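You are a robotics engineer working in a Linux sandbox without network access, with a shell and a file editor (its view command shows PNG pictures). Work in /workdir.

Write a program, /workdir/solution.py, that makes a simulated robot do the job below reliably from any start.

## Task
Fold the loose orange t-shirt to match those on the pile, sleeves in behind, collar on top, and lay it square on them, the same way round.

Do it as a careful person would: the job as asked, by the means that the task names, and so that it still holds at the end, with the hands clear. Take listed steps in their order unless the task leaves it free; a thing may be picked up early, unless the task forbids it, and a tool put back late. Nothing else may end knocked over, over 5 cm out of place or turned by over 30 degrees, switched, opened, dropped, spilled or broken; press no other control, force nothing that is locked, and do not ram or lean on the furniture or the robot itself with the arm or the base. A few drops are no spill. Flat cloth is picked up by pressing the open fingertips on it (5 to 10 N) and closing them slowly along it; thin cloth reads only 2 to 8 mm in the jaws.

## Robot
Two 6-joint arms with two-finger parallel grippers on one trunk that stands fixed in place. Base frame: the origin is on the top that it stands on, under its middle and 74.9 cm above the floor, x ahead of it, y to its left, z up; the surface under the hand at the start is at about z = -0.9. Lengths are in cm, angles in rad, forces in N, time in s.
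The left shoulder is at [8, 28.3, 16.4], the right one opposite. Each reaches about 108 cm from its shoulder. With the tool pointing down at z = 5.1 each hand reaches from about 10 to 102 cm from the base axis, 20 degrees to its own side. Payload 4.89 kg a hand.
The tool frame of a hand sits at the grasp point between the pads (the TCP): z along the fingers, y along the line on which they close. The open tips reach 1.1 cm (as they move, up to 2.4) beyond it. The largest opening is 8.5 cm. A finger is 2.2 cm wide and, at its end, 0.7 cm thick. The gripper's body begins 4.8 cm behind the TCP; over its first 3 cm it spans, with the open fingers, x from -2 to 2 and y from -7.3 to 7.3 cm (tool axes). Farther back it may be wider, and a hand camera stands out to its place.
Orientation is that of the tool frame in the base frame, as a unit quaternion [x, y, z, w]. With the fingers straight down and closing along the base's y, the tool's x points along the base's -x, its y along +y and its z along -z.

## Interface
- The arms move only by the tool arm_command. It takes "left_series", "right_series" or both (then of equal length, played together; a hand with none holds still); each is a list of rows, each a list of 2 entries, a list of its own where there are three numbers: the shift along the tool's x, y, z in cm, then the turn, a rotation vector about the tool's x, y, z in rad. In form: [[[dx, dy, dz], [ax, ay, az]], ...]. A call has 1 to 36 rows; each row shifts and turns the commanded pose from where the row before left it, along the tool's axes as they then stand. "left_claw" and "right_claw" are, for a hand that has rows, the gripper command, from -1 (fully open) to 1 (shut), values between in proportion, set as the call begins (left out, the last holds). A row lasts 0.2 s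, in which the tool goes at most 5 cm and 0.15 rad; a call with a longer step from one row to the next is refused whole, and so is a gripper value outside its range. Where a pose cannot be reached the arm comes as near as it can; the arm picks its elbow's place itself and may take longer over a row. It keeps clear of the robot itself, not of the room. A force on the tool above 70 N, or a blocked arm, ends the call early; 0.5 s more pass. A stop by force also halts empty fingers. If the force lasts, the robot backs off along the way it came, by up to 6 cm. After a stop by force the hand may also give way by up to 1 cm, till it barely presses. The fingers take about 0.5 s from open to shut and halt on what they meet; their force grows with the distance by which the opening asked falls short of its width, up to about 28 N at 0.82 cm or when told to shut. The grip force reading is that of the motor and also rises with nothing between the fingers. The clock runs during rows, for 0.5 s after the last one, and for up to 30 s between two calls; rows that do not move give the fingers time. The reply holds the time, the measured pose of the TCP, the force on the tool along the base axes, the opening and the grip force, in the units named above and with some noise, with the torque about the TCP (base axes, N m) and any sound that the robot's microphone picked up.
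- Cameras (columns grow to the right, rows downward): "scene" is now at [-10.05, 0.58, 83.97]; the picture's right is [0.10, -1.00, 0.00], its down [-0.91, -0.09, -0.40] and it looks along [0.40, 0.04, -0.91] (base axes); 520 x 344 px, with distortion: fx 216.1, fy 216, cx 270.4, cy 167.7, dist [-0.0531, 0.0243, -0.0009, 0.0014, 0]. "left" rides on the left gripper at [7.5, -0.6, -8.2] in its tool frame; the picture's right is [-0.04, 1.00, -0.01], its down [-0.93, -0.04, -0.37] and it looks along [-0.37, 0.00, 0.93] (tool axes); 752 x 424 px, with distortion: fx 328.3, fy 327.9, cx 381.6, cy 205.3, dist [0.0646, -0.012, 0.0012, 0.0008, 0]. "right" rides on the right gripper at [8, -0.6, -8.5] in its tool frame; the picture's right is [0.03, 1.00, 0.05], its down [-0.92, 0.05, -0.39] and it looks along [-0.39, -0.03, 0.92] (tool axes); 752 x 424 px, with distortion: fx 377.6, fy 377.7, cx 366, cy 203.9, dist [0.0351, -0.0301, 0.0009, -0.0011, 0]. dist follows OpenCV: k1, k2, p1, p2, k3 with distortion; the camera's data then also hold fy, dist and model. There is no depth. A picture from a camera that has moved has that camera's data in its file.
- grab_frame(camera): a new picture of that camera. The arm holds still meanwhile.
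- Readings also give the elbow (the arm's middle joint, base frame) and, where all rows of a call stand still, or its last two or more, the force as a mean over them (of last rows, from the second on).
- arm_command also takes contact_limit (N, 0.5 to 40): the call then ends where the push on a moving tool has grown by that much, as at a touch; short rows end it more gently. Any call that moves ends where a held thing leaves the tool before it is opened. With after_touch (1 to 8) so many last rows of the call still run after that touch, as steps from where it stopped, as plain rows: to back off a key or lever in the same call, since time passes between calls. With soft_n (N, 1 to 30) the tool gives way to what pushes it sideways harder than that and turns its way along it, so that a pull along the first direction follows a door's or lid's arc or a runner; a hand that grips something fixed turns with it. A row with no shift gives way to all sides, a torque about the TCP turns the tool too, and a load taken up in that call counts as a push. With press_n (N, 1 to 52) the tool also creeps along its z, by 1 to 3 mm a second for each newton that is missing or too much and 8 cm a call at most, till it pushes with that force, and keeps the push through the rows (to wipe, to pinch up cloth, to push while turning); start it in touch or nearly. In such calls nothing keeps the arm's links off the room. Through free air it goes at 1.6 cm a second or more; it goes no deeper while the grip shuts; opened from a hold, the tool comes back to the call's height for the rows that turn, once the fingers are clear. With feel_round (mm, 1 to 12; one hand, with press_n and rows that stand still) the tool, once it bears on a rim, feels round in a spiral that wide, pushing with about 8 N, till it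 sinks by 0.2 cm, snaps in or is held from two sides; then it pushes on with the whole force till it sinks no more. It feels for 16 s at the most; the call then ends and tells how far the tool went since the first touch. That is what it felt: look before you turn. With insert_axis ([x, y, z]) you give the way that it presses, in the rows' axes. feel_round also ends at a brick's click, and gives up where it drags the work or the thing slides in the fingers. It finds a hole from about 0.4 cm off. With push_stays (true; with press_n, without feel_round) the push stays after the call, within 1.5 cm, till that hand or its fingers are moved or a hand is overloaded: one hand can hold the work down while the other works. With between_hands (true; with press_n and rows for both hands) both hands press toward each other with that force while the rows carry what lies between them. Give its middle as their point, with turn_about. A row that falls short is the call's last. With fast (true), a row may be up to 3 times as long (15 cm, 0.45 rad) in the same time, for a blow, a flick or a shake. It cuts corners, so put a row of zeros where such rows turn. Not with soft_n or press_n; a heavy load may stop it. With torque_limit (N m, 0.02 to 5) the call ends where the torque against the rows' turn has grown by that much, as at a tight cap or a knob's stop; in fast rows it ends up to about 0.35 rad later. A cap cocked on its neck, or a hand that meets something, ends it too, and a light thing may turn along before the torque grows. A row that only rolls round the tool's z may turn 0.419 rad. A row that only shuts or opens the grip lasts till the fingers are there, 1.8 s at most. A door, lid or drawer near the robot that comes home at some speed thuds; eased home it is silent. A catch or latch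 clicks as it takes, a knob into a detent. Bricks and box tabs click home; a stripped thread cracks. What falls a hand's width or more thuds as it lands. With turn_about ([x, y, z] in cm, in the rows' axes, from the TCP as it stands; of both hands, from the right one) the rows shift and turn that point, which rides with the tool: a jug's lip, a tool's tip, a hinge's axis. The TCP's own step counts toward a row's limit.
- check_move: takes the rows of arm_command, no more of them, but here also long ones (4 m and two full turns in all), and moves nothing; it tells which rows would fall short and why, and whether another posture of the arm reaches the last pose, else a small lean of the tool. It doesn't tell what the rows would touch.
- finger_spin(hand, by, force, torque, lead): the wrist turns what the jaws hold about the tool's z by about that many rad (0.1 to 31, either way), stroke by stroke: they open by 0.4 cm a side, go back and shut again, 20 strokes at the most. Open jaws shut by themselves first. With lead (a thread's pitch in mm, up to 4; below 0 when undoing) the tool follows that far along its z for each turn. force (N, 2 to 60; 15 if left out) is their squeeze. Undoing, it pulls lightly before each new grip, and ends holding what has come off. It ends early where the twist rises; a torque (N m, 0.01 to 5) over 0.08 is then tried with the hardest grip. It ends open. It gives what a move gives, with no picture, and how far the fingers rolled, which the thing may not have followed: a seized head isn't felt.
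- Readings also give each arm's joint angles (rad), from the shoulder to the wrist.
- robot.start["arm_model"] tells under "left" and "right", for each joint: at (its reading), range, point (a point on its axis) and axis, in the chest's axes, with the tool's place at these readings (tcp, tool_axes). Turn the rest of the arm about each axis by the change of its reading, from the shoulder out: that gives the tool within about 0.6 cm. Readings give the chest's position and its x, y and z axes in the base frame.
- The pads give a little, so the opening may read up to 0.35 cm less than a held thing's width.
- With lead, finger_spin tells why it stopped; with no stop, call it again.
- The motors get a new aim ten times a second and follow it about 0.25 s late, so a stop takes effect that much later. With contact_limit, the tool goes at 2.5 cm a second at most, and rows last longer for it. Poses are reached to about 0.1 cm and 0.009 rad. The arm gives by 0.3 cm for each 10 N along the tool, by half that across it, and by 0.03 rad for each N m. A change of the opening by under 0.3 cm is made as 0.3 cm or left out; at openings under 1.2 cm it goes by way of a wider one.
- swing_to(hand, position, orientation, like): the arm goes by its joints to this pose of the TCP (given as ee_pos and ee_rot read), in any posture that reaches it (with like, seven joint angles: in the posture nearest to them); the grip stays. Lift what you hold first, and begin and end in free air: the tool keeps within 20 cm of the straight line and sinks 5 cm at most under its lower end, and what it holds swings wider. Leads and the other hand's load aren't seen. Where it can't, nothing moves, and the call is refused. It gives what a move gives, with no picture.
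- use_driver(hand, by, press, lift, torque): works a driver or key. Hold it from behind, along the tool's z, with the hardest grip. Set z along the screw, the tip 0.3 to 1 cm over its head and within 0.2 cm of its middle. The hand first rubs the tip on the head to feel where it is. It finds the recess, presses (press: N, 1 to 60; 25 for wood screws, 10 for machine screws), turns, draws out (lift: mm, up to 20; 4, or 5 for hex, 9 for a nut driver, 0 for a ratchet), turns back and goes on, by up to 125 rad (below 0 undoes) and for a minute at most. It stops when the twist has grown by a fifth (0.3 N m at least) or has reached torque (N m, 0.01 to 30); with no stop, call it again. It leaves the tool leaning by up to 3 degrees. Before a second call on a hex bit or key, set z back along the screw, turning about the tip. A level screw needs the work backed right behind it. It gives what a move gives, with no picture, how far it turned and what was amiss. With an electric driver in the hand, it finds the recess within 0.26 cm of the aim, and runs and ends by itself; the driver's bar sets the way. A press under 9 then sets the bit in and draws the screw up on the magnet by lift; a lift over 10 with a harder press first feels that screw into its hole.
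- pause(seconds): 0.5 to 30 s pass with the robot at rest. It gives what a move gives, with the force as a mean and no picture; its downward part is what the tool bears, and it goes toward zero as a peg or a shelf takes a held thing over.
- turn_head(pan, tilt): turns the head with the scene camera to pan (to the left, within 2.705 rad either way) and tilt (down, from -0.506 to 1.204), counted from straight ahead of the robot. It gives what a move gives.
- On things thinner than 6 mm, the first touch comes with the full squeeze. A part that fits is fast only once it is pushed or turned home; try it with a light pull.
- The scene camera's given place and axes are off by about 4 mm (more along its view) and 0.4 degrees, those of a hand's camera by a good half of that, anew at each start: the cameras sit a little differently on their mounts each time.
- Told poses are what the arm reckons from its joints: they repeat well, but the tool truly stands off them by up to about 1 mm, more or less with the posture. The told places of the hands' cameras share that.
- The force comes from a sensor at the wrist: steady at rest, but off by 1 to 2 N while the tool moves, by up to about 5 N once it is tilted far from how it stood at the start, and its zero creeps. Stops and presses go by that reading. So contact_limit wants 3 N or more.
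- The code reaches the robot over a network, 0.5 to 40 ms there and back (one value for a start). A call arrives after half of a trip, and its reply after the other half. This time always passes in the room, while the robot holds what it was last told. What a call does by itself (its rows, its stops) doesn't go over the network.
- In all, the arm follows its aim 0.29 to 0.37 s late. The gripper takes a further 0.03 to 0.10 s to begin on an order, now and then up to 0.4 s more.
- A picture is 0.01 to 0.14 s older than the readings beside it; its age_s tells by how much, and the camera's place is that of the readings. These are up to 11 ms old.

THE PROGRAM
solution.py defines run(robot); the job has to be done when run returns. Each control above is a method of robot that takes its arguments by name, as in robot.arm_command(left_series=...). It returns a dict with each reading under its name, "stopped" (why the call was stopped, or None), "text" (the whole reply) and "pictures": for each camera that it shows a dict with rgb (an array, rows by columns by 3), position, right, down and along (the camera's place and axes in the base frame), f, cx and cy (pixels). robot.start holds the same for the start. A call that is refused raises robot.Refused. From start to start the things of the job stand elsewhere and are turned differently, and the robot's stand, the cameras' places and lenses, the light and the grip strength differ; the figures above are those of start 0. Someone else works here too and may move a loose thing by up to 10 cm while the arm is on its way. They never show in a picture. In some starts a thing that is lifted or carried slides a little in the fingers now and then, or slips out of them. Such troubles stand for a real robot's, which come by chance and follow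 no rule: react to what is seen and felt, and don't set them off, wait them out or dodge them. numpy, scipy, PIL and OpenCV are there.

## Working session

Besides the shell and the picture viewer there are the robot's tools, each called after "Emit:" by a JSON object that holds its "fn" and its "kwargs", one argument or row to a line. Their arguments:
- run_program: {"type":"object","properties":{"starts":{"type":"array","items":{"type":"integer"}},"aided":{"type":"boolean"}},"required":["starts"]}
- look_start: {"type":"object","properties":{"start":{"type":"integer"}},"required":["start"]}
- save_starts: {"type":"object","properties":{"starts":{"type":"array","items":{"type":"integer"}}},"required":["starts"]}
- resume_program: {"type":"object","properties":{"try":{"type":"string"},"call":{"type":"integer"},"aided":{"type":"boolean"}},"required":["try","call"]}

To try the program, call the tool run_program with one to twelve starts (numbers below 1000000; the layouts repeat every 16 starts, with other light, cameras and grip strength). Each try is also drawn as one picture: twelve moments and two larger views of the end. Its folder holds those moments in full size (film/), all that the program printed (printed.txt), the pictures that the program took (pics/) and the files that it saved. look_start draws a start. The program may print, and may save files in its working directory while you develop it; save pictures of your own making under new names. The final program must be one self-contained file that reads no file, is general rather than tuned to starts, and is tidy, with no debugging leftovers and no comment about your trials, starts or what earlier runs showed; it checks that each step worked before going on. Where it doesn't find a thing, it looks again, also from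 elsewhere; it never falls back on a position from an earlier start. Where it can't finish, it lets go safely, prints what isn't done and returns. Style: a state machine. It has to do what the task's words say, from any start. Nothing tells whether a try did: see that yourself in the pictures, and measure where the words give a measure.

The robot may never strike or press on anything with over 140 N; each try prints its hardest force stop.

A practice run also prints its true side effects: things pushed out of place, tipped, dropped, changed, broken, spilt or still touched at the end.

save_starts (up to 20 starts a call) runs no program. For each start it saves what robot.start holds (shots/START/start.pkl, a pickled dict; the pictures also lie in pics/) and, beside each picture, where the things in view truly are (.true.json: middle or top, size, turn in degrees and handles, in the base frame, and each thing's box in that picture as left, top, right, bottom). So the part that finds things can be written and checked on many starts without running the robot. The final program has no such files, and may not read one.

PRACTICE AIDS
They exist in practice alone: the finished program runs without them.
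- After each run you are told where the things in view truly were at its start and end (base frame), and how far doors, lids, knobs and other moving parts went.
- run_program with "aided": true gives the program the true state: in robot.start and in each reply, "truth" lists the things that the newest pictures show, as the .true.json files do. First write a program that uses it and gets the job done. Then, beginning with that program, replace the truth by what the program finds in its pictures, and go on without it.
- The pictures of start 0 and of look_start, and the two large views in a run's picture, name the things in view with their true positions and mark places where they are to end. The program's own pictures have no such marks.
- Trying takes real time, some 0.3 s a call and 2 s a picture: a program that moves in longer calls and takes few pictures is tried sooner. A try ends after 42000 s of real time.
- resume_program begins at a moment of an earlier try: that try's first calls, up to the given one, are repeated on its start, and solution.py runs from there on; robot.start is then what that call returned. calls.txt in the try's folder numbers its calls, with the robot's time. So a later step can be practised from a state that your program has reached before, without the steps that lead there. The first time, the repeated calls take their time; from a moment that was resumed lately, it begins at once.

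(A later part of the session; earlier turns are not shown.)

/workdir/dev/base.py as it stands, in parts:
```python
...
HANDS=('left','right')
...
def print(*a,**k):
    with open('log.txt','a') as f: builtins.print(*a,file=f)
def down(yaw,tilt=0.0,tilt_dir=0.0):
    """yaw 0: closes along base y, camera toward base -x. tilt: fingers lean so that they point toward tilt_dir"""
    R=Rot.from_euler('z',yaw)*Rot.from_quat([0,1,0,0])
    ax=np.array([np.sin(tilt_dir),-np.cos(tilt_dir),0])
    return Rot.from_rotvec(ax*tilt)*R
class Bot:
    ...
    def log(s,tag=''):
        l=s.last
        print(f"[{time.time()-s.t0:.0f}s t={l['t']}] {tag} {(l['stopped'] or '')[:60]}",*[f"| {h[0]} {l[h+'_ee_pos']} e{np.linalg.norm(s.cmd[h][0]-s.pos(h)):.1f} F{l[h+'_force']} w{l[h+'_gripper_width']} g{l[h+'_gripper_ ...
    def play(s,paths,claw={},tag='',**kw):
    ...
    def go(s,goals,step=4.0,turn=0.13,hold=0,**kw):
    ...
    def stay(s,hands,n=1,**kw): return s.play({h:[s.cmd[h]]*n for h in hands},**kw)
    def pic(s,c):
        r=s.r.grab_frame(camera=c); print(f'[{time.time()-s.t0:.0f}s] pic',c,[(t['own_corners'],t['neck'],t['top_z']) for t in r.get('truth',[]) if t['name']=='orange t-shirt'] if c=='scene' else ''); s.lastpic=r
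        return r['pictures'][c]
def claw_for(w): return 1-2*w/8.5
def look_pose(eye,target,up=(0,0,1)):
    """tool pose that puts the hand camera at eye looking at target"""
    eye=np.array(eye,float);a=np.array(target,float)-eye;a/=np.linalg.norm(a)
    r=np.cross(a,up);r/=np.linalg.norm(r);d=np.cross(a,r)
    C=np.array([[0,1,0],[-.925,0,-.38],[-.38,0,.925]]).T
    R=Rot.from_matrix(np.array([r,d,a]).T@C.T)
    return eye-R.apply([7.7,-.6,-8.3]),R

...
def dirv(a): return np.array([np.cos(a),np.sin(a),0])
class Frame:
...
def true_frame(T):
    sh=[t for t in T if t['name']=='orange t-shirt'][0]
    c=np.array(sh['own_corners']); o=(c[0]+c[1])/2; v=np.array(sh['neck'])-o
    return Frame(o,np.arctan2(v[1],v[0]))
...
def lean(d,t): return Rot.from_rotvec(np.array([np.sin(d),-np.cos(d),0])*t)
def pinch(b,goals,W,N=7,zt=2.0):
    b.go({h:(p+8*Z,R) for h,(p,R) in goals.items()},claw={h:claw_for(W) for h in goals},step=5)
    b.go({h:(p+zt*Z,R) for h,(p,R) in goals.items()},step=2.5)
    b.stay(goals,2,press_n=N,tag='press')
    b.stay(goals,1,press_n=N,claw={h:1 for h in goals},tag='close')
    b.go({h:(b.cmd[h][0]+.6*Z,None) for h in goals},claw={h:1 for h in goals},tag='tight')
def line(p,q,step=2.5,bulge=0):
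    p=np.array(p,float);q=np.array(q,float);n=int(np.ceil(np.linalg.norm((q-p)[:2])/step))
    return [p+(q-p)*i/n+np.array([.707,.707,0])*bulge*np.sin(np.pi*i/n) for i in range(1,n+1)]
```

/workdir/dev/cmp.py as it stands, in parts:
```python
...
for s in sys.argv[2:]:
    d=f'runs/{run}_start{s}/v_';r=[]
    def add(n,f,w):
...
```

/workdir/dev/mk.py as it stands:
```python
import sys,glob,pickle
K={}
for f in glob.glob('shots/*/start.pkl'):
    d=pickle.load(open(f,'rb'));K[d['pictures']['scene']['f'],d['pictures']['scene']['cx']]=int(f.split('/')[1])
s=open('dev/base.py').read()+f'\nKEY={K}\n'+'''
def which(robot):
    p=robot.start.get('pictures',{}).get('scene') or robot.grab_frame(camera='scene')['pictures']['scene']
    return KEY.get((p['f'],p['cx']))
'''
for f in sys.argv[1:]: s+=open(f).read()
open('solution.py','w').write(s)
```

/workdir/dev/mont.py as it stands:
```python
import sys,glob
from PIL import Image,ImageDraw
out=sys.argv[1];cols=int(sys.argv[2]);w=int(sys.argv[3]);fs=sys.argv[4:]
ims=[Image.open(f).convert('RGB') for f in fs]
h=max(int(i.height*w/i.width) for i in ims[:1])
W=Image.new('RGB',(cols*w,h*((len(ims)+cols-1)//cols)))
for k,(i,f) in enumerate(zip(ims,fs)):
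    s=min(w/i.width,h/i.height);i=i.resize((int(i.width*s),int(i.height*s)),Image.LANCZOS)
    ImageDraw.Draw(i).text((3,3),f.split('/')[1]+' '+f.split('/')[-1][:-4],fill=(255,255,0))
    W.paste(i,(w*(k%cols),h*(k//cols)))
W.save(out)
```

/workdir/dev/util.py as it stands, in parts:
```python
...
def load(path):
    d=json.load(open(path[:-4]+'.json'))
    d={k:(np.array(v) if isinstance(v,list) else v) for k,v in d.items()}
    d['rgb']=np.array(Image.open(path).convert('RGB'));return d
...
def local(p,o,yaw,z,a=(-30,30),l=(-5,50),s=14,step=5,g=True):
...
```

View /workdir/pics/m.png

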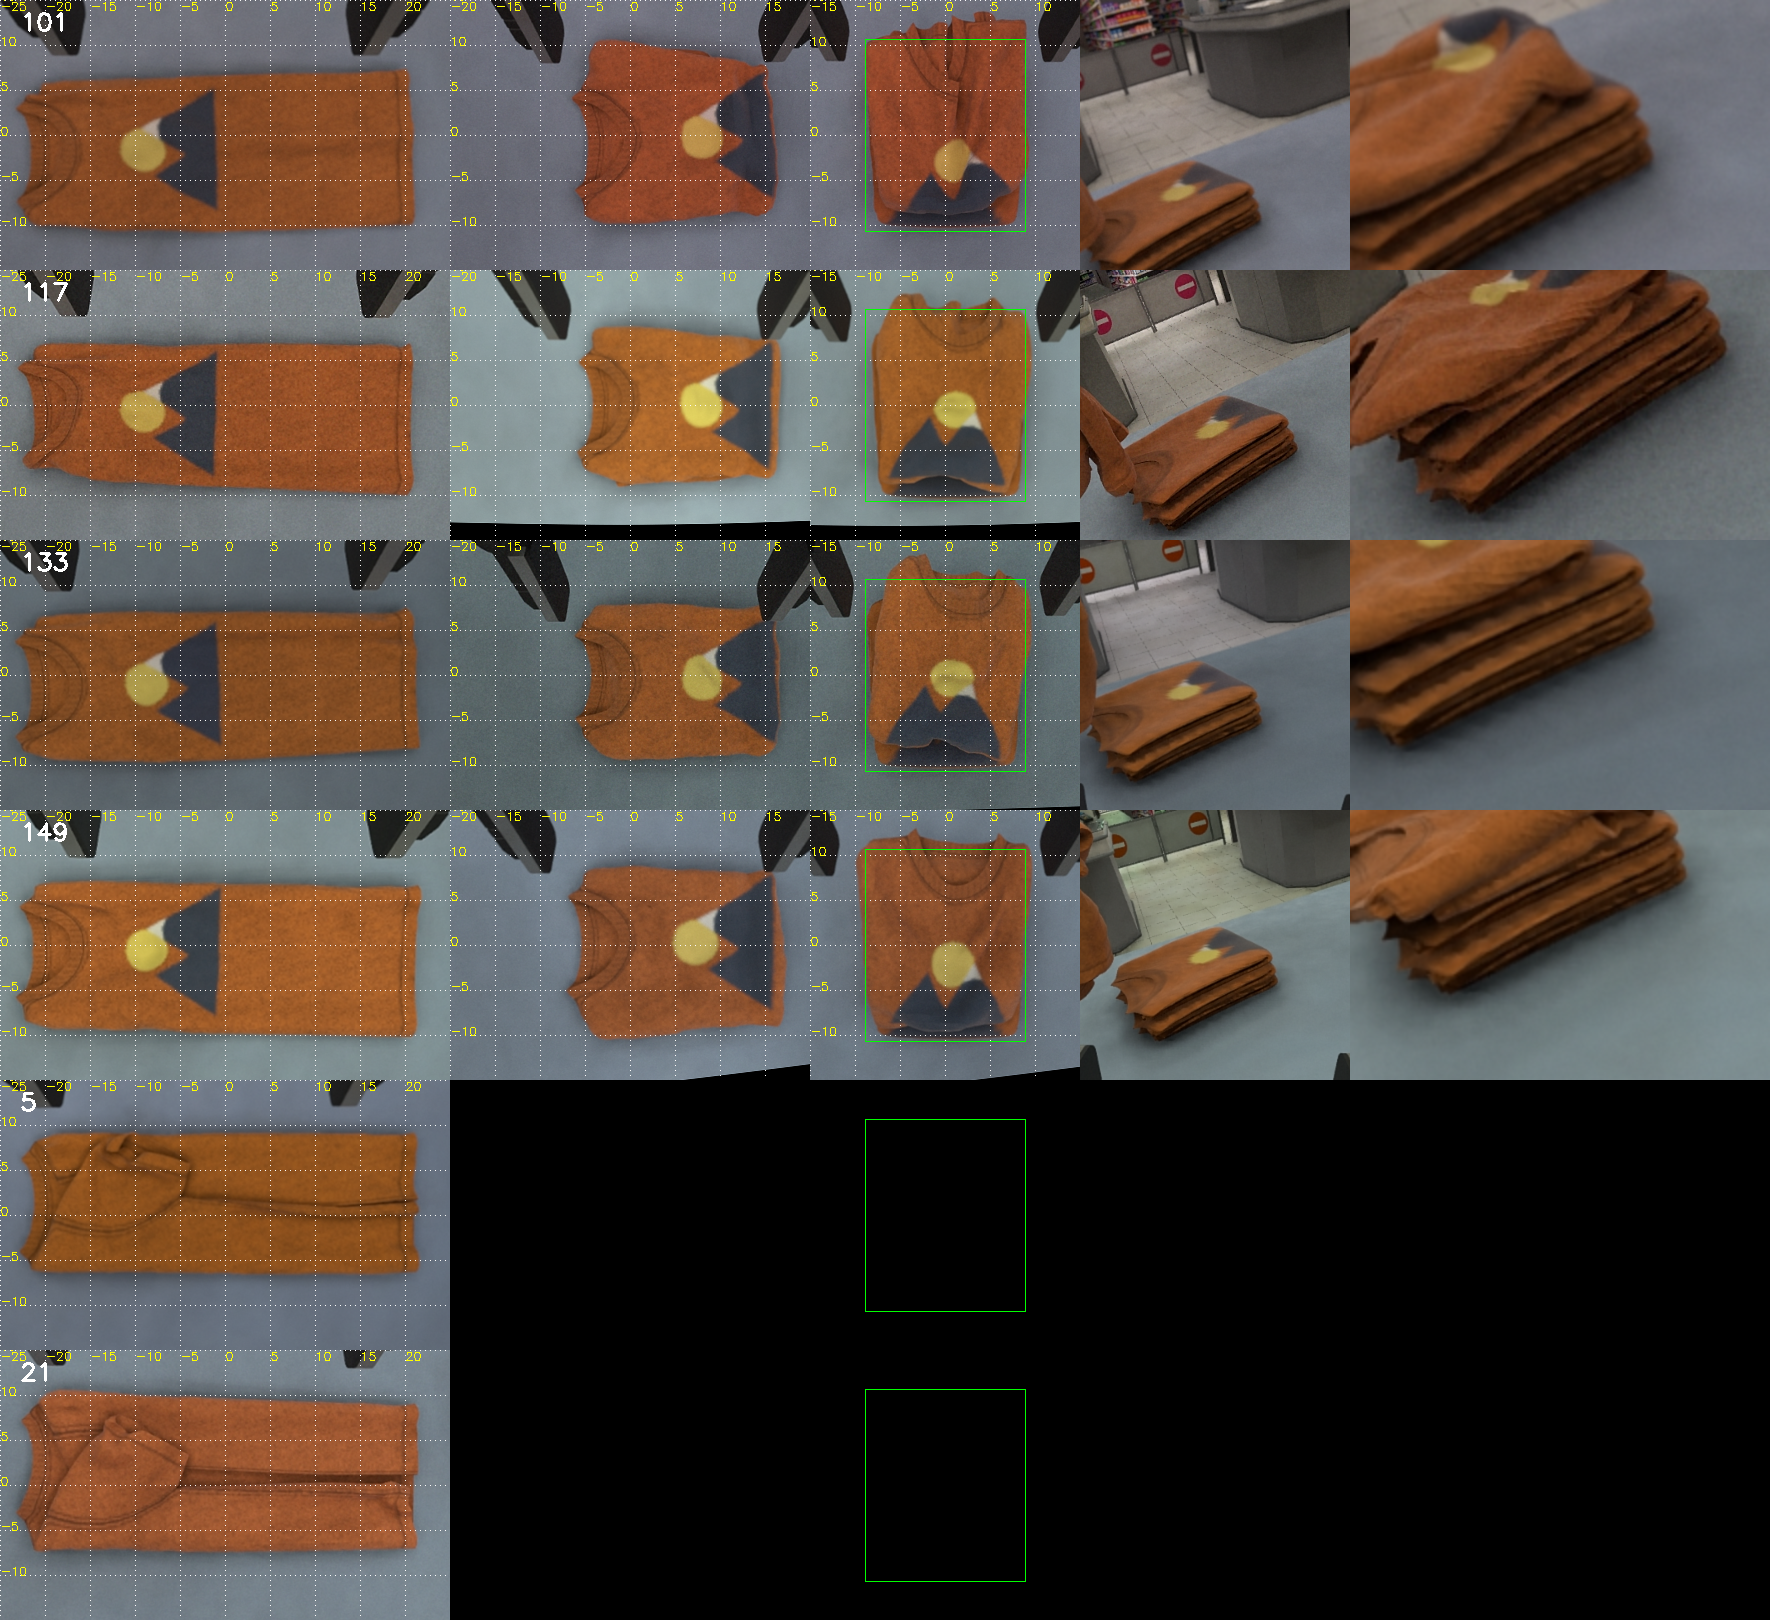

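View /workdir/start0/pics/000_scene.png

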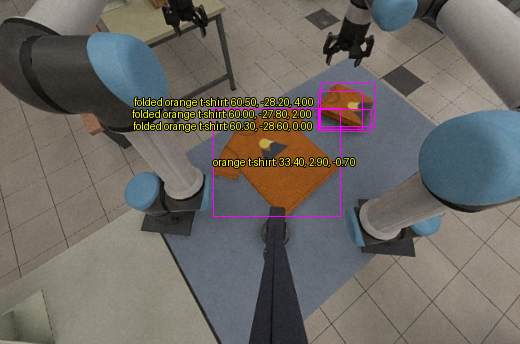

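```bash
cd /workdir && cat dev/e5.py | head -60; python3 dev/mont.py pics/m.png 5 376 runs/010_start{117,133,149}/v_{pinch,hang,hang3,laid,side}.png; ls runs/009_start5/ runs/009_start181
```

```text
def run(robot):
    b=Bot(robot); k=which(robot); print('start',k); i=(k-5)//16; V=i%6+1; rep=i//6
    P=true_frame(robot.start['truth']); z0=P.o[2]
    Q=Frame([54.3,-42.8,4.9],np.radians(19.5))
    S=zfold(b,P,8.4,7.0,0.2,1.4) if V==5 or rep else zfold(b,P,8.3,8.1,.2,.4)
    watch=look_pose([72,-12,24],Q(0,0,5))
    H='right'
    if V==6:
        grab2(b,S)
        L=[pair(S,21.8+s,h,t) for s,h,t in line((0,3,0),(0,32,0),3)]
        n=16
        for j in range(1,n+1):
            f=j/n;F=Frame(S(0,21.8,32)*(1-f)+f*np.array([50,5,z0+27]),S.yaw+f*(0 if rep else .5));L.append(pair(F,0,0))
        b.play({h:[x[h] for x in L] for h in HANDS})
        F.o[2]=z0;t=0 if rep else .8
        L=[pair(F,s,h,t) for s,h,t in line((0,27,0),(-30,3.5,t))];b.play({h:[x[h] for x in L] for h in HANDS})
        b.stay(HANDS,1,claw={h:claw_for(3) for h in HANDS})
        L=[pair(F,s,h,t) for s,h,t in line((-30,3.5,t),(-34,5.5,t),1.5)+line((-34,5.5,t),(-34,20,0),2)];b.play({h:[x[h] for x in L] for h in HANDS})
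        b.go({'left':([55,30,25],down(-1.5))},step=5)
        b.go({'left':look_pose([60,20,15],F(0,-19,0)),'right':look_pose(F(0,-19,32),F(0.01,-19,0),(-1,0,0))},claw={h:-1 for h in HANDS},step=5)
        snap(b,'right','top');snap(b,'left','side');truth(b);return
    if V<5: K=half_on_table(b,S)
    else: K=Frame(S(0,21.8),S.yaw)
    b.go({'left':look_pose(K.o+[22,32,22],K.o+[0,0,12])},step=5)
    if V in (1,2):
        dy=0 if V==1 else -np.pi/2
        pinch(b,{H:(K(0,0,1),down(K.yaw+dy))},8.4,10);snap(b,'left','pinch')
        b.go({H:(K(0,0,22),None)},step=2.5);snap(b,'left','hang')
        b.go({H:(Q(0,0,16),down(Q.yaw+dy))});b.go({'left':watch},step=5)
        b.go({H:(Q(0,0,3.2),None)},step=1.5);snap(b,'left','laid')
        for w in (3,6,8.4): b.stay([H],2,press_n=3,claw={H:claw_for(w)})
        b.go({H:(Q(0,0,16),None)},step=2)
    if V==3:
        pinch(b,{H:(K(0,-8.5,1),down(K.yaw))},6,10);snap(b,'left','pinch')
        b.go({H:(K(0,0,31),None)},step=2.5);snap(b,'left','hang')
        b.go({H:(Q(0,16,25),down(Q.yaw))});b.go({'left':watch},step=5)
        b.go({H:(Q(0,-8.5,3.2),None)},step=2.5);snap(b,'left','laid')
        for w in (3,6): b.stay([H],2,press_n=3,claw={H:claw_for(w)})
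        b.go({H:(Q(0,-8.5,16),None)},step=2)
    if V in (4,5):
        if V==4: pinch(b,{H:(K(0,-9,.5),down(0))},8.4,9)
        else: pinch(b,{H:(K(0,0,.3),down(0))},8.4,9)
        snap(b,'left','pinch')
        b.go({H:(K(0,0,31),down(0))},step=2.5);snap(b,'left','hang')
        yaw=Q.yaw-np.pi/2
        b.go({'left':([50,25,30],down(0))},step=5)
        b.go({H:(Q(0,24,26),down(yaw))})
        b.play({H:[(Q(0,s,h),down(yaw,t,Q.yaw)) for s,h,t in line((24,26,0),(20,18,0))+line((20,18,0),(7,6,.5))+line((7,6,.5),(-10,3.5,.5),2)]})
        b.go({'left':watch},step=5);snap(b,'left','laid')
        b.stay([H],1,claw={H:claw_for(3)})
        b.go({H:(Q(0,-14,5.5),None)},step=1.5)
        b.go({H:(Q(0,-14,20),down(yaw))})
    final(b,Q)
runs/009_start181:
calls.txt
film
film.png
log.txt
pics
printed.txt
solution.py
v_side.json
v_side.png
v_strip.json
v_strip.png
v_top.json
v_top.png

runs/009_start5/:
calls.txt
film
film.png
log.txt
pics
printed.txt
solution.py
v_half.json
v_half.png
v_hang.json
v_hang.png
v_hang2.json
v_hang2.png
v_laid.json
v_laid.png
v_pinch.json
v_pinch.png
v_side.json
v_side.png
v_strip.json
v_strip.png
v_top.json
v_top.png
```

View /workdir/pics/m.png

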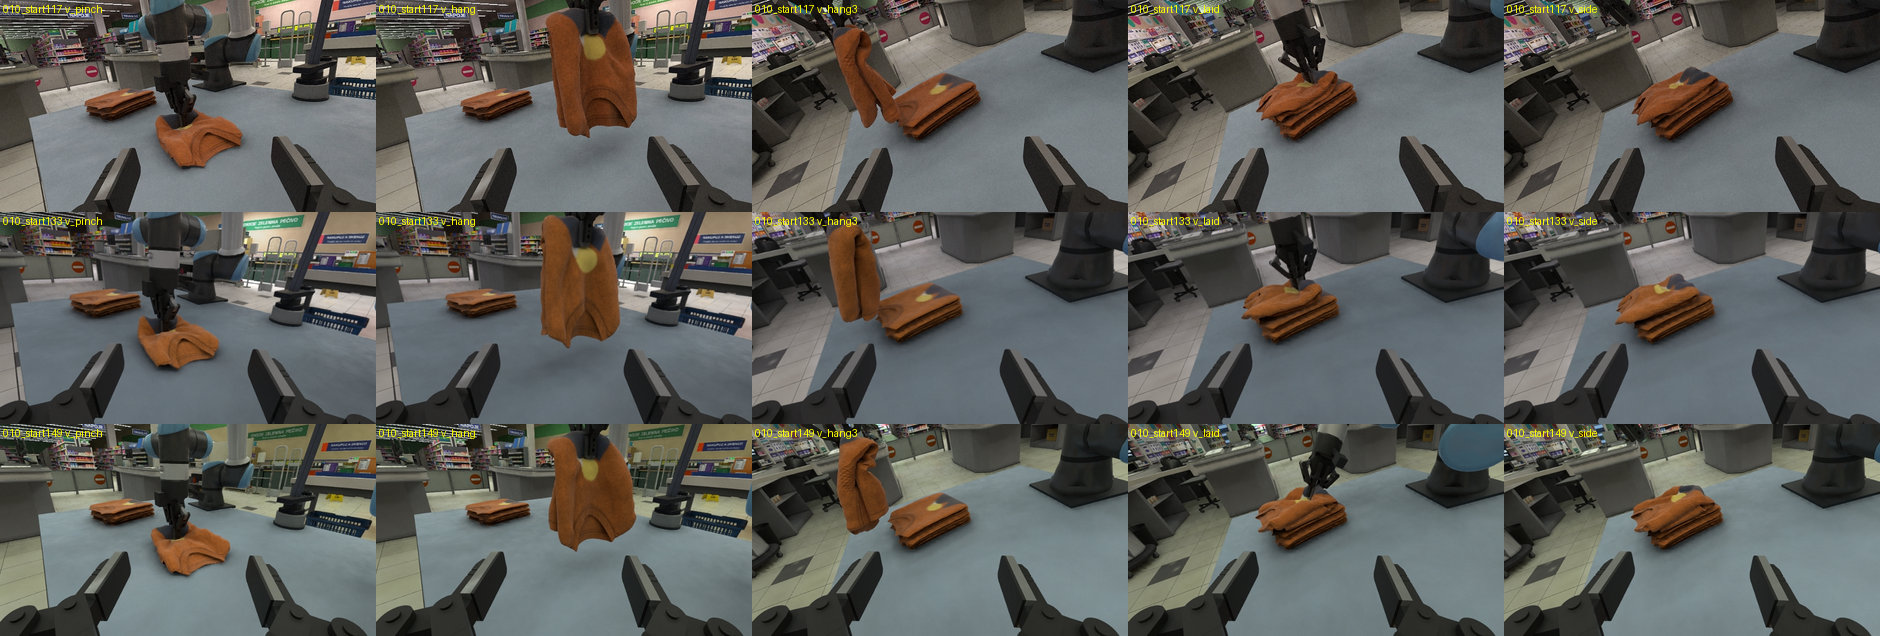

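```bash
cd /workdir && cat > dev/e7a.py <<'EOF'
def truth(b):
    b.pic('scene');return [t for t in b.lastpic['truth'] if t['name']=='orange t-shirt'][0]
def snap(b,c,name):
    p=b.pic(c);cv2.imwrite(f'v_{name}.png',p['rgb'][...,::-1])
    import json;json.dump({k:np.asarray(v).tolist() for k,v in p.items() if k!='rgb'},open(f'v_{name}.json','w'))
def playL(b,L,**kw): return b.play({h:[x[h] for x in L] for h in L[0]},**kw)
def tip(p,R): return (np.array(p)-2.4*R.apply([0,0,1]),R)
def stereo(b,H,c,up,name,h=34):
    up=np.array(up,float);r=np.cross([0,0,-1],up)
    for j,sg in enumerate((-1,1)):
        e=np.array(c)+sg*4*r-2*up
        b.go({H:look_pose(e+h*Z,e,up)},claw={H:-1},step=5,hold=1);snap(b,H,name+str(j))
def zfold(b,P,Fs,Fh,ds=0,dh=0,tilt=.5):
    z0=P.o[2];R=down(P.yaw);X=54
    pinch(b,{'left':(P(Fs,40.2),R),'right':(P(Fh,2.0),R)},6)
    b.go({'left':(P(0,40.3,38),R),'right':(P(0,1.9,38),R)},step=4)
    def bar(c,yaw,t=0): 
        R=down(yaw,t,np.pi)
        return {'left':(c+19.2*dirv(yaw),R),'right':(c-19.2*dirv(yaw),R)}
    def lay(L,**kw): playL(b,[bar(np.array([X+s,0,z0+h]),np.pi/2,t) for s,h,t in L],**kw)
    c0=P(0,21.1,38);c1=np.array([X+3,0,z0+38]);n=10
    playL(b,[bar(c0+(c1-c0)*i/n,P.yaw+(np.pi/2-P.yaw)*i/n) for i in range(1,n+1)])
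    e=(-1,3,tilt)
    paths={}
    for h,y,d in (('left',19.2,ds),('right',-19.2,dh)):
        m=(-16.5+d,19-d,0)
        L=list(np.linspace((3,38,0),m,11)[1:])+list(np.linspace(m,e,10)[1:])
        paths[h]=[(np.array([X+s,y,z0+hh]),down(np.pi/2,t,np.pi)) for s,hh,t in L]
    b.play(paths)
    b.stay(HANDS,1,claw={h:claw_for(2.5) for h in HANDS})
    lay(line(e,(e[0]+4,e[1]+2,e[2]),1.5)+line((e[0]+4,e[1]+2,e[2]),(e[0]+4,15,0),2.5))
    b.go({'right':([40,-35,20],down(0))},claw={'right':-1},step=5)
    stereo(b,'left',[X-8,0,0],(-1,0,0),'strip',36);t=truth(b)
    return Frame([t['neck'][0],t['neck'][1]-43.1,z0],np.pi/2)
def pair(S,s,h,t=0,half=6.0,splay=.3):
    out={}
    for hd,sg in (('left',1),('right',-1)):
        yaw=S.yaw-np.pi/2+(np.pi if sg>0 else 0)
        out[hd]=(S(sg*half,s,h),lean(S.yaw,t)*lean(S.yaw+sg*np.pi/2,splay)*down(yaw))
    return out
def half_lay(b,S,l=21.8):
    b.go({'left':(S(12,l+10,20),down(-1.5)),'right':(S(-10,l-12,20),down(0))},step=5)
    pinch(b,pair(S,l,.4),6)
    playL(b,[pair(S,l+s,h,t) for s,h,t in line((0,3,0),(14,27,0),3)+line((14,27,0),(-11,3.5,.5))])
    return Frame(S(0,l),S.yaw)
def let_go(b,K,hands):
    b.stay(hands,1,claw={h:claw_for(3) for h in hands})
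    playL(b,[{h:pair(K,*x)[h] for h in hands} for x in line((-11,3.5,.5),(-15,5.5,.5),1.5)+line((-15,5.5,.5),(-15,16,0),2.5)])
def left_away(b,K):
    b.go({'left':(K(10,25,25),down(-1.5))},step=5)
    b.go({'left':(K(10,35,25),down(0))},claw={'left':-1},step=5)
    b.go({'left':look_pose(K.o+[22,32,22],K.o+[0,0,12])},step=5)
def ext(w): return 2.4-1.3*(w/8.5)**2
def low(K,a,s,h,t,w,yaw):
    """pose with lower finger's lowest point at K(a,s,h)"""
    d=np.sin(t)*K.v-np.cos(t)*Z;n=-np.cos(t)*K.v-np.sin(t)*Z
    return (K(a,s,h)-ext(w)*d-(w/2+.7)*n,down(yaw,t,K.yaw))
def carry(b,K,Q,s0,t0,depth,tilt,H='right'):
    Lh=22.2-depth
    snap(b,'left','pinch')
    b.play({H:[tip(K(0,s,h),down(0,t,K.yaw)) for s,h,t in line((s0,1,t0),(s0+Lh-2,Lh+1,0),2,bulge=0)]})
    b.go({H:(b.cmd[H][0]+7*Z,None)});snap(b,'left','hang')
    yaw=Q.yaw-np.pi/2
    b.go({'left':([50,25,30],down(0))},step=5)
    b.go({H:tip(Q(0,11,Lh+3),down(yaw))},hold=3)
    b.go({'left':look_pose([50,-6,27],Q(0,0,6))},step=5);snap(b,'left','hang3')
    e=(-12+depth,1.8,tilt)
    P=lambda s,h,t:tip(Q(0,s,h),down(yaw,t,Q.yaw))
    b.play({H:[P(*x) for x in line((11,Lh+3,0),(10.3,Lh+.5,0),1.5)+line((10.3,Lh+.5,0),e,2,bulge=.6)]});snap(b,'left','laid')
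    b.go({H:low(Q,0,e[0]-.6,.5,tilt,3.5,yaw)},claw={H:claw_for(3.5)})
    b.play({H:[low(Q,0,s,h,t,3.5,yaw) for s,h,t in line((e[0]-.6,.5,tilt),(-14,.7,tilt),1.2)+line((-14,.7,tilt),(-16,15,0),1.8)]})
    look(b,Q,'top')
def look(b,Q,name):
    stereo(b,'right',Q.o,-Q.v,name,32);snap(b,'left',name+'side');truth(b)
def pat(b,Q,spread):
    H='right';R=down(Q.yaw)
    for l in ((-6,3) if spread else (-8,-3,3,7)):
        b.go({H:(Q(0,l,8),R)},claw={H:claw_for(4 if spread else 8.4)})
        b.go({H:(Q(0,l,3),R)},step=2.5)
        b.stay([H],4,press_n=3 if spread else 6,tag='pat')
        if spread:
            for w in (5.5,7,8.4): b.stay([H],2,press_n=3,claw={H:claw_for(w)})
        b.go({H:(Q(0,l,8),R)})
    look(b,Q,'pat')
EOF
cat > dev/e7.py <<'EOF'
def run(robot):
    b=Bot(robot); k=which(robot); print('start',k); i=(k-5)//16; V=i//2; rep=i%2
    P=true_frame(robot.start['truth'])
    Q=Frame([54.3,-42.8,4.9],np.radians(19.5));H='right'
    S=zfold(b,P,8.0,8.0,.6,.5);K=half_lay(b,S);edge=-11.7
    if V<3:
        let_go(b,K,HANDS);left_away(b,K);stereo(b,H,K.o,(-1,0,0),'half',32);truth(b)
        depth=[6.7,6.7,4.2][V];W=depth+1.7
        if V==0:
            pinch(b,{H:(K(0,edge+depth-4.2,.5),down(0))},8.4,9);s0=edge+depth-4.2
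        else:
            b.go({H:(K(0,edge+depth-W/2,8),down(0))},claw={H:claw_for(W)},step=5)
            b.go({H:(K(0,edge+depth-W/2,ext(W)+.8),down(0,.08,K.yaw))},step=2.5)
            b.stay([H],4,press_n=7,tag='press')
            ws=np.linspace(W,1.3,8)
            for w0,w in zip(ws,ws[1:]):
                b.go({H:(b.cmd[H][0]+K.v*(w0-w)/2+Z*(ext(w)-ext(w0)),None)},claw={H:claw_for(w)},press_n=6,tag='step')
            b.go({H:(b.cmd[H][0]+.5*Z,None)},claw={H:1},tag='tight');s0=edge+depth
        t0=0
    elif V==3:
        let_go(b,K,['left']);left_away(b,K)
        t0=.95
        b.go({H:low(K,-6,-9.5,.25,t0,.8,0)},step=1)
        b.go({H:low(K,-6,-9.5,.2,t0,4,0)},claw={H:claw_for(4)},hold=1)
        b.go({H:low(K,0,-8+rep,.2,t0,4,0)},step=1);snap(b,'right','under')
        b.stay([H],2,claw={H:1},tag='clamp');depth=3.5+rep*.5;s0=-7+rep
    elif V==4:
        t0=.95
        b.go({H:low(K,-6,-9.5,.25,t0,.8,0)},step=1)
        b.go({H:low(K,-6,-9.5,.2,t0,4,0)},claw={H:claw_for(4)},hold=1)
        b.go({'left':pair(K,-9,6,0,splay=.5)['left']},step=1)
        b.go({H:low(K,-3,-9.5,.2,t0,6,0)},claw={H:claw_for(6)},step=1)
        b.go({H:low(K,0,-6.5,.2,t0,6,0)},step=1);snap(b,'right','under')
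        b.stay([H],2,claw={H:1},tag='clamp');depth=5;s0=-5
        b.stay(['left'],1,claw={'left':claw_for(2.5)})
        b.go({'left':(b.cmd['left'][0]+[6,0,10],None)},step=2);left_away(b,K)
    else:
        let_go(b,K,HANDS);left_away(b,K);stereo(b,H,K.o,(-1,0,0),'half',32);truth(b)
        t0=1.0
        b.go({H:low(K,0,-15,6,t0,5,0)},claw={H:claw_for(5)})
        b.go({H:low(K,0,-14,.1,t0,5,0)},step=2)
        b.go({H:low(K,0,-5,.1,t0,5,0)},step=[1.5,4.8][rep]);snap(b,'right','under')
        b.stay([H],2,claw={H:1},tag='clamp');depth=4;s0=-4
    carry(b,K,Q,s0,t0,depth,[.9,.6][rep])
    pat(b,Q,rep)
EOF
python3 dev/mk.py dev/e7a.py dev/e7.py && python3 -c "import solution"
```

```text
(no output)
```

Emit:
{"fn": "run_program", "kwargs": {
  "starts": [5,21,37,53,69,85,101,117,133,149,165,181],
  "aided": true
}}

```text
start 5: the program ran to its end; ended at 122 s after 78 calls; force stops 0; side effects: none; picture: runs/011_start5/film.png
truly, at the start (base frame, cm): orange t-shirt middle [42.0, 7.7, -0.5], its own corners (two of the hem, then the upper outer ends) [[14.4, 14.8, -0.6], [26.4, -16.2, -0.5], [61.7, -11.7, -0.4], [43.5, 35.3, -0.5]], the middle of its top edge [60.9, 15.0, -0.6], 100% lying open; folded orange t-shirt middle [54.4, -43.0, 4.2]; folded orange t-shirt middle [54.3, -42.4, 2.2]; folded orange t-shirt middle [53.9, -43.2, 0.2]
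truly, at the end (base frame, cm): orange t-shirt middle [54.9, -43.4, 6.4], its own corners (two of the hem, then the upper outer ends) [[59.2, -34.5, 5.0], [62.7, -40.4, 6.2], [58.6, -36.3, 7.0], [57.3, -36.3, 5.0]], the middle of its top edge [65.2, -39.0, 6.7], 26% lying open; folded orange t-shirt middle [54.4, -43.0, 4.0]; folded orange t-shirt middle [54.3, -42.4, 2.1]; folded orange t-shirt middle [53.9, -43.2, 0.2]

start 21: the program ran to its end; ended at 127 s after 76 calls; force stops 0; side effects: none; picture: runs/011_start21/film.png
truly, at the start (base frame, cm): orange t-shirt middle [42.0, 7.7, -0.5], its own corners (two of the hem, then the upper outer ends) [[14.4, 14.8, -0.6], [26.4, -16.2, -0.5], [61.7, -11.7, -0.4], [43.5, 35.3, -0.5]], the middle of its top edge [60.9, 15.0, -0.6], 100% lying open; folded orange t-shirt middle [54.4, -43.0, 4.2]; folded orange t-shirt middle [54.3, -42.4, 2.2]; folded orange t-shirt middle [53.9, -43.2, 0.2]
truly, at the end (base frame, cm): orange t-shirt middle [52.1, -43.2, 6.1], its own corners (two of the hem, then the upper outer ends) [[61.3, -37.6, 6.0], [62.7, -41.9, 6.4], [54.7, -36.8, 6.4], [57.2, -39.9, 5.7]], the middle of its top edge [62.2, -41.6, 6.7], 27% lying open; folded orange t-shirt middle [54.3, -43.0, 4.0]; folded orange t-shirt middle [54.2, -42.4, 2.1]; folded orange t-shirt middle [53.9, -43.2, 0.2]

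start 37: the program ran to its end; ended at 131 s after 84 calls; force stops 0; side effects: none; picture: runs/011_start37/film.png
truly, at the start (base frame, cm): orange t-shirt middle [42.0, 7.7, -0.5], its own corners (two of the hem, then the upper outer ends) [[14.4, 14.8, -0.6], [26.4, -16.2, -0.5], [61.7, -11.7, -0.4], [43.5, 35.3, -0.5]], the middle of its top edge [60.9, 15.0, -0.6], 100% lying open; folded orange t-shirt middle [54.4, -43.0, 4.2]; folded orange t-shirt middle [54.3, -42.4, 2.2]; folded orange t-shirt middle [54.0, -43.2, 0.2]
truly, at the end (base frame, cm): orange t-shirt middle [55.0, -42.6, 6.3], its own corners (two of the hem, then the upper outer ends) [[61.9, -36.9, 5.5], [62.8, -41.2, 5.9], [57.8, -36.7, 6.5], [59.9, -43.4, 6.0]], the middle of its top edge [66.0, -39.3, 5.6], 25% lying open; folded orange t-shirt middle [54.4, -43.0, 4.0]; folded orange t-shirt middle [54.3, -42.4, 2.1]; folded orange t-shirt middle [54.0, -43.2, 0.2]

start 53: the program ran to its end; ended at 128 s after 82 calls; force stops 0; side effects: none; picture: runs/011_start53/film.png
truly, at the start (base frame, cm): orange t-shirt middle [42.0, 7.7, -0.5], its own corners (two of the hem, then the upper outer ends) [[14.4, 14.8, -0.6], [26.4, -16.2, -0.5], [61.7, -11.7, -0.4], [43.5, 35.3, -0.5]], the middle of its top edge [60.9, 15.0, -0.6], 100% lying open; folded orange t-shirt middle [54.4, -43.0, 4.2]; folded orange t-shirt middle [54.3, -42.4, 2.2]; folded orange t-shirt middle [53.9, -43.2, 0.2]
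truly, at the end (base frame, cm): orange t-shirt middle [52.8, -43.1, 5.9], its own corners (two of the hem, then the upper outer ends) [[60.5, -38.7, 5.9], [63.6, -44.8, 5.6], [57.1, -36.1, 6.6], [57.4, -44.5, 5.3]], the middle of its top edge [63.6, -40.5, 5.3], 23% lying open; folded orange t-shirt middle [54.3, -43.0, 3.7]; folded orange t-shirt middle [54.2, -42.4, 1.9]; folded orange t-shirt middle [53.9, -43.2, 0.1]

start 69: the program ran to its end; ended at 135 s after 84 calls; force stops 0; side effects: none; picture: runs/011_start69/film.png
truly, at the start (base frame, cm): orange t-shirt middle [42.0, 7.7, -0.5], its own corners (two of the hem, then the upper outer ends) [[14.4, 14.8, -0.6], [26.4, -16.2, -0.5], [61.7, -11.7, -0.4], [43.5, 35.3, -0.5]], the middle of its top edge [60.9, 15.0, -0.6], 100% lying open; folded orange t-shirt middle [54.4, -43.0, 4.2]; folded orange t-shirt middle [54.3, -42.4, 2.2]; folded orange t-shirt middle [53.9, -43.2, 0.2]
truly, at the end (base frame, cm): orange t-shirt middle [54.8, -42.4, 6.3], its own corners (two of the hem, then the upper outer ends) [[61.4, -40.5, 5.3], [63.0, -42.8, 5.4], [59.9, -35.5, 6.7], [59.7, -43.5, 5.8]], the middle of its top edge [65.2, -39.5, 5.4], 27% lying open; folded orange t-shirt middle [54.4, -43.0, 4.0]; folded orange t-shirt middle [54.3, -42.4, 2.1]; folded orange t-shirt middle [53.9, -43.2, 0.2]

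start 85: the program ran to its end; ended at 137 s after 82 calls; force stops 0; side effects: none; picture: runs/011_start85/film.png
truly, at the start (base frame, cm): orange t-shirt middle [42.0, 7.7, -0.5], its own corners (two of the hem, then the upper outer ends) [[14.4, 14.8, -0.6], [26.4, -16.2, -0.5], [61.7, -11.7, -0.4], [43.5, 35.3, -0.5]], the middle of its top edge [60.9, 15.0, -0.6], 100% lying open; folded orange t-shirt middle [54.4, -43.0, 4.2]; folded orange t-shirt middle [54.3, -42.4, 2.2]; folded orange t-shirt middle [53.9, -43.2, 0.2]
truly, at the end (base frame, cm): orange t-shirt middle [52.8, -43.2, 6.2], its own corners (two of the hem, then the upper outer ends) [[61.4, -37.6, 6.0], [62.2, -43.0, 5.9], [55.7, -36.0, 7.2], [59.0, -44.4, 6.1]], the middle of its top edge [64.1, -41.5, 5.4], 28% lying open; folded orange t-shirt middle [54.3, -43.0, 3.9]; folded orange t-shirt middle [54.2, -42.4, 2.1]; folded orange t-shirt middle [53.9, -43.2, 0.2]

start 101: the program ran to its end; ended at 118 s after 73 calls; force stops 0; side effects: none; picture: runs/011_start101/film.png
truly, at the start (base frame, cm): orange t-shirt middle [42.0, 7.7, -0.5], its own corners (two of the hem, then the upper outer ends) [[14.4, 14.8, -0.6], [26.4, -16.2, -0.5], [61.7, -11.7, -0.4], [43.5, 35.3, -0.5]], the middle of its top edge [60.9, 15.0, -0.6], 100% lying open; folded orange t-shirt middle [54.4, -43.0, 4.2]; folded orange t-shirt middle [54.3, -42.4, 2.2]; folded orange t-shirt middle [53.9, -43.2, 0.2]
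truly, at the end (base frame, cm): orange t-shirt middle [56.3, -44.4, 6.5], its own corners (two of the hem, then the upper outer ends) [[58.7, -34.7, 5.3], [67.1, -39.3, 2.4], [57.2, -37.1, 7.5], [61.3, -43.4, 6.9]], the middle of its top edge [63.2, -37.8, 5.6], 26% lying open; folded orange t-shirt middle [54.4, -43.0, 4.1]; folded orange t-shirt middle [54.3, -42.4, 2.1]; folded orange t-shirt middle [53.9, -43.2, 0.2]

start 117: the program ran to its end; ended at 118 s after 71 calls; force stops 0; side effects: none; picture: runs/011_start117/film.png
truly, at the start (base frame, cm): orange t-shirt middle [42.0, 7.7, -0.5], its own corners (two of the hem, then the upper outer ends) [[14.4, 14.8, -0.6], [26.4, -16.2, -0.5], [61.7, -11.7, -0.4], [43.5, 35.3, -0.5]], the middle of its top edge [60.9, 15.0, -0.6], 100% lying open; folded orange t-shirt middle [54.4, -43.0, 4.2]; folded orange t-shirt middle [54.3, -42.4, 2.2]; folded orange t-shirt middle [53.9, -43.2, 0.2]
truly, at the end (base frame, cm): orange t-shirt middle [52.9, -44.3, 6.2], its own corners (two of the hem, then the upper outer ends) [[60.1, -39.8, 6.6], [63.1, -41.6, 6.2], [52.5, -39.1, 6.4], [55.4, -43.0, 5.9]], the middle of its top edge [61.4, -39.4, 5.7], 21% lying open; folded orange t-shirt middle [54.3, -43.1, 3.9]; folded orange t-shirt middle [54.2, -42.5, 2.0]; folded orange t-shirt middle [53.9, -43.2, 0.2]

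start 133: the program ran to its end; ended at 124 s after 75 calls; force stops 0; side effects: none; picture: runs/011_start133/film.png
truly, at the start (base frame, cm): orange t-shirt middle [42.0, 7.7, -0.5], its own corners (two of the hem, then the upper outer ends) [[14.4, 14.8, -0.6], [26.4, -16.2, -0.5], [61.7, -11.7, -0.4], [43.5, 35.3, -0.5]], the middle of its top edge [60.9, 15.0, -0.6], 100% lying open; folded orange t-shirt middle [54.4, -43.0, 4.2]; folded orange t-shirt middle [54.3, -42.4, 2.2]; folded orange t-shirt middle [53.9, -43.2, 0.2]
truly, at the end (base frame, cm): orange t-shirt middle [52.8, -44.0, 6.3], its own corners (two of the hem, then the upper outer ends) [[57.9, -37.8, 5.4], [60.0, -40.7, 6.0], [54.5, -37.9, 6.5], [58.9, -44.5, 5.9]], the middle of its top edge [63.3, -39.0, 5.4], 25% lying open; folded orange t-shirt middle [54.4, -43.0, 4.0]; folded orange t-shirt middle [54.3, -42.4, 2.1]; folded orange t-shirt middle [53.9, -43.2, 0.2]

start 149: the program ran to its end; ended at 128 s after 73 calls; force stops 0; side effects: none; picture: runs/011_start149/film.png
truly, at the start (base frame, cm): orange t-shirt middle [42.0, 7.7, -0.5], its own corners (two of the hem, then the upper outer ends) [[14.4, 14.8, -0.6], [26.4, -16.2, -0.5], [61.7, -11.7, -0.4], [43.5, 35.3, -0.5]], the middle of its top edge [60.9, 15.0, -0.6], 100% lying open; folded orange t-shirt middle [54.4, -43.0, 4.2]; folded orange t-shirt middle [54.3, -42.4, 2.2]; folded orange t-shirt middle [53.9, -43.2, 0.2]
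truly, at the end (base frame, cm): orange t-shirt middle [49.7, -45.1, 5.9], its own corners (two of the hem, then the upper outer ends) [[56.2, -37.4, 5.9], [59.4, -44.9, 5.6], [50.7, -39.3, 6.9], [55.6, -43.3, 5.8]], the middle of its top edge [59.2, -41.4, 5.3], 23% lying open; folded orange t-shirt middle [54.1, -43.1, 3.7]; folded orange t-shirt middle [54.1, -42.5, 1.9]; folded orange t-shirt middle [53.9, -43.2, 0.1]

start 165: the program ran to its end; ended at 126 s after 78 calls; force stops 0; side effects: none; picture: runs/011_start165/film.png
truly, at the start (base frame, cm): orange t-shirt middle [42.0, 7.7, -0.5], its own corners (two of the hem, then the upper outer ends) [[14.4, 14.8, -0.6], [26.4, -16.2, -0.5], [61.7, -11.7, -0.4], [43.5, 35.3, -0.5]], the middle of its top edge [60.9, 15.0, -0.6], 100% lying open; folded orange t-shirt middle [54.4, -43.0, 4.2]; folded orange t-shirt middle [54.3, -42.4, 2.2]; folded orange t-shirt middle [53.9, -43.2, 0.2]
truly, at the end (base frame, cm): orange t-shirt middle [54.1, -42.8, 6.6], its own corners (two of the hem, then the upper outer ends) [[62.1, -38.3, 5.3], [61.1, -40.4, 6.0], [55.8, -35.0, 7.5], [57.6, -42.0, 6.5]], the middle of its top edge [63.9, -39.9, 5.4], 23% lying open; folded orange t-shirt middle [54.4, -43.0, 4.0]; folded orange t-shirt middle [54.3, -42.4, 2.1]; folded orange t-shirt middle [53.9, -43.2, 0.2]

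start 181: the program ran to its end; ended at 126 s after 76 calls; force stops 0; side effects: none; picture: runs/011_start181/film.png
truly, at the start (base frame, cm): orange t-shirt middle [42.0, 7.7, -0.5], its own corners (two of the hem, then the upper outer ends) [[14.4, 14.8, -0.6], [26.4, -16.2, -0.5], [61.7, -11.7, -0.4], [43.5, 35.3, -0.5]], the middle of its top edge [60.9, 15.0, -0.6], 100% lying open; folded orange t-shirt middle [54.4, -43.0, 4.2]; folded orange t-shirt middle [54.3, -42.4, 2.2]; folded orange t-shirt middle [54.0, -43.2, 0.2]
truly, at the end (base frame, cm): orange t-shirt middle [51.9, -43.0, 5.8], its own corners (two of the hem, then the upper outer ends) [[58.0, -38.6, 6.3], [60.1, -42.2, 6.1], [53.9, -36.5, 7.0], [57.5, -42.4, 5.3]], the middle of its top edge [62.1, -41.0, 5.3], 24% lying open; folded orange t-shirt middle [54.2, -42.8, 3.7]; folded orange t-shirt middle [54.2, -42.3, 1.9]; folded orange t-shirt middle [53.9, -43.1, 0.1]
```

```bash
cd /workdir && cat >> dev/util.py <<'EOF'
def hmap(ps,o,yaw,zs,a=(-15,15),l=(-15,15),s=9,sig=.7):
    sc=[];ims=[]
    for z in zs:
        f=[]
        for p in ps:
            im=local(p,o,yaw,z,a,l,s,g=False);g=np.log(im.astype('f4').mean(2)+8)
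            g=cv2.GaussianBlur(g,(0,0),.09*s)-cv2.GaussianBlur(g,(0,0),.45*s)
            f.append(g/np.sqrt(cv2.GaussianBlur(g*g,(0,0),.5*s)+1e-6))
        sc.append(cv2.GaussianBlur(f[0]*f[1],(0,0),sig*s));ims.append(im)
    sc=np.array(sc);k=sc.argmax(0)
    k=cv2.medianBlur(k.astype('u1'),9).astype(int)
    return np.asarray(zs)[k],np.take_along_axis(sc,k[None],0)[0],np.take_along_axis(np.array(ims),k[None,...,None],0)[0]
def hcol(h,lo,hi): return cv2.applyColorMap(np.clip((h-lo)/(hi-lo)*255,0,255).astype('u1'),cv2.COLORMAP_TURBO)[...,::-1].copy()
EOF
cat > dev/cmp2.py <<'EOF'
import sys,os;sys.path.insert(0,'dev')
from util import *
run=sys.argv[1];rows=[];S=8;N=30*S
for s in sys.argv[2:]:
    d=f'runs/{run}_start{s}/v_';r=[]
    def st(n,o,yaw,z0):
        if not os.path.exists(d+n+'1.png'): r.append(np.zeros((N,2*N,3),'u1'));return
        ps=[load(d+n+j+'.png') for j in '01']
        h,c,im=hmap(ps,o,yaw,np.arange(-1.5,z0+6,.15),s=S)
        im=local(ps[0],o,yaw,z0+1.8,(-15,15),(-15,15),S,g=False);hc=hcol(h,z0-1,z0+5)
        for x in (im,hc): cv2.rectangle(x,(int((15-8.85)*S),int((15-10.6)*S)),(int((15+8.85)*S),int((15+10.6)*S)),(0,255,0) if x is im else (255,255,255),1)
        core=h[7*S:23*S,9*S:21*S]-z0
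        cv2.putText(hc,'%.1f sd%.2f mx%.1f'%(np.median(core),core.std(),np.percentile(core,99)),(5,15),0,.5,(255,255,255),1)
        r.extend([im,hc])
    st('half',(46,0),np.pi/2,-.8);st('top',(54.3,-42.8),np.radians(19.5),4.9);st('pat',(54.3,-42.8),np.radians(19.5),4.9)
    p=load(d+'topside.png');r.append(cv2.resize(p['rgb'][130:290,265:495],None,fx=1.5,fy=1.5))
    r=np.hstack([x[:N] for x in r]);cv2.putText(r,s,(5,20),0,.7,(255,255,255),2);rows.append(r)
Image.fromarray(np.vstack(rows)).save('pics/m.png')
EOF
python3 dev/cmp2.py 011 5 21 37 53 69 85; cp pics/m.png pics/m1.png; python3 dev/cmp2.py 011 101 117 133 149 165 181
```

```text
(no output)
```

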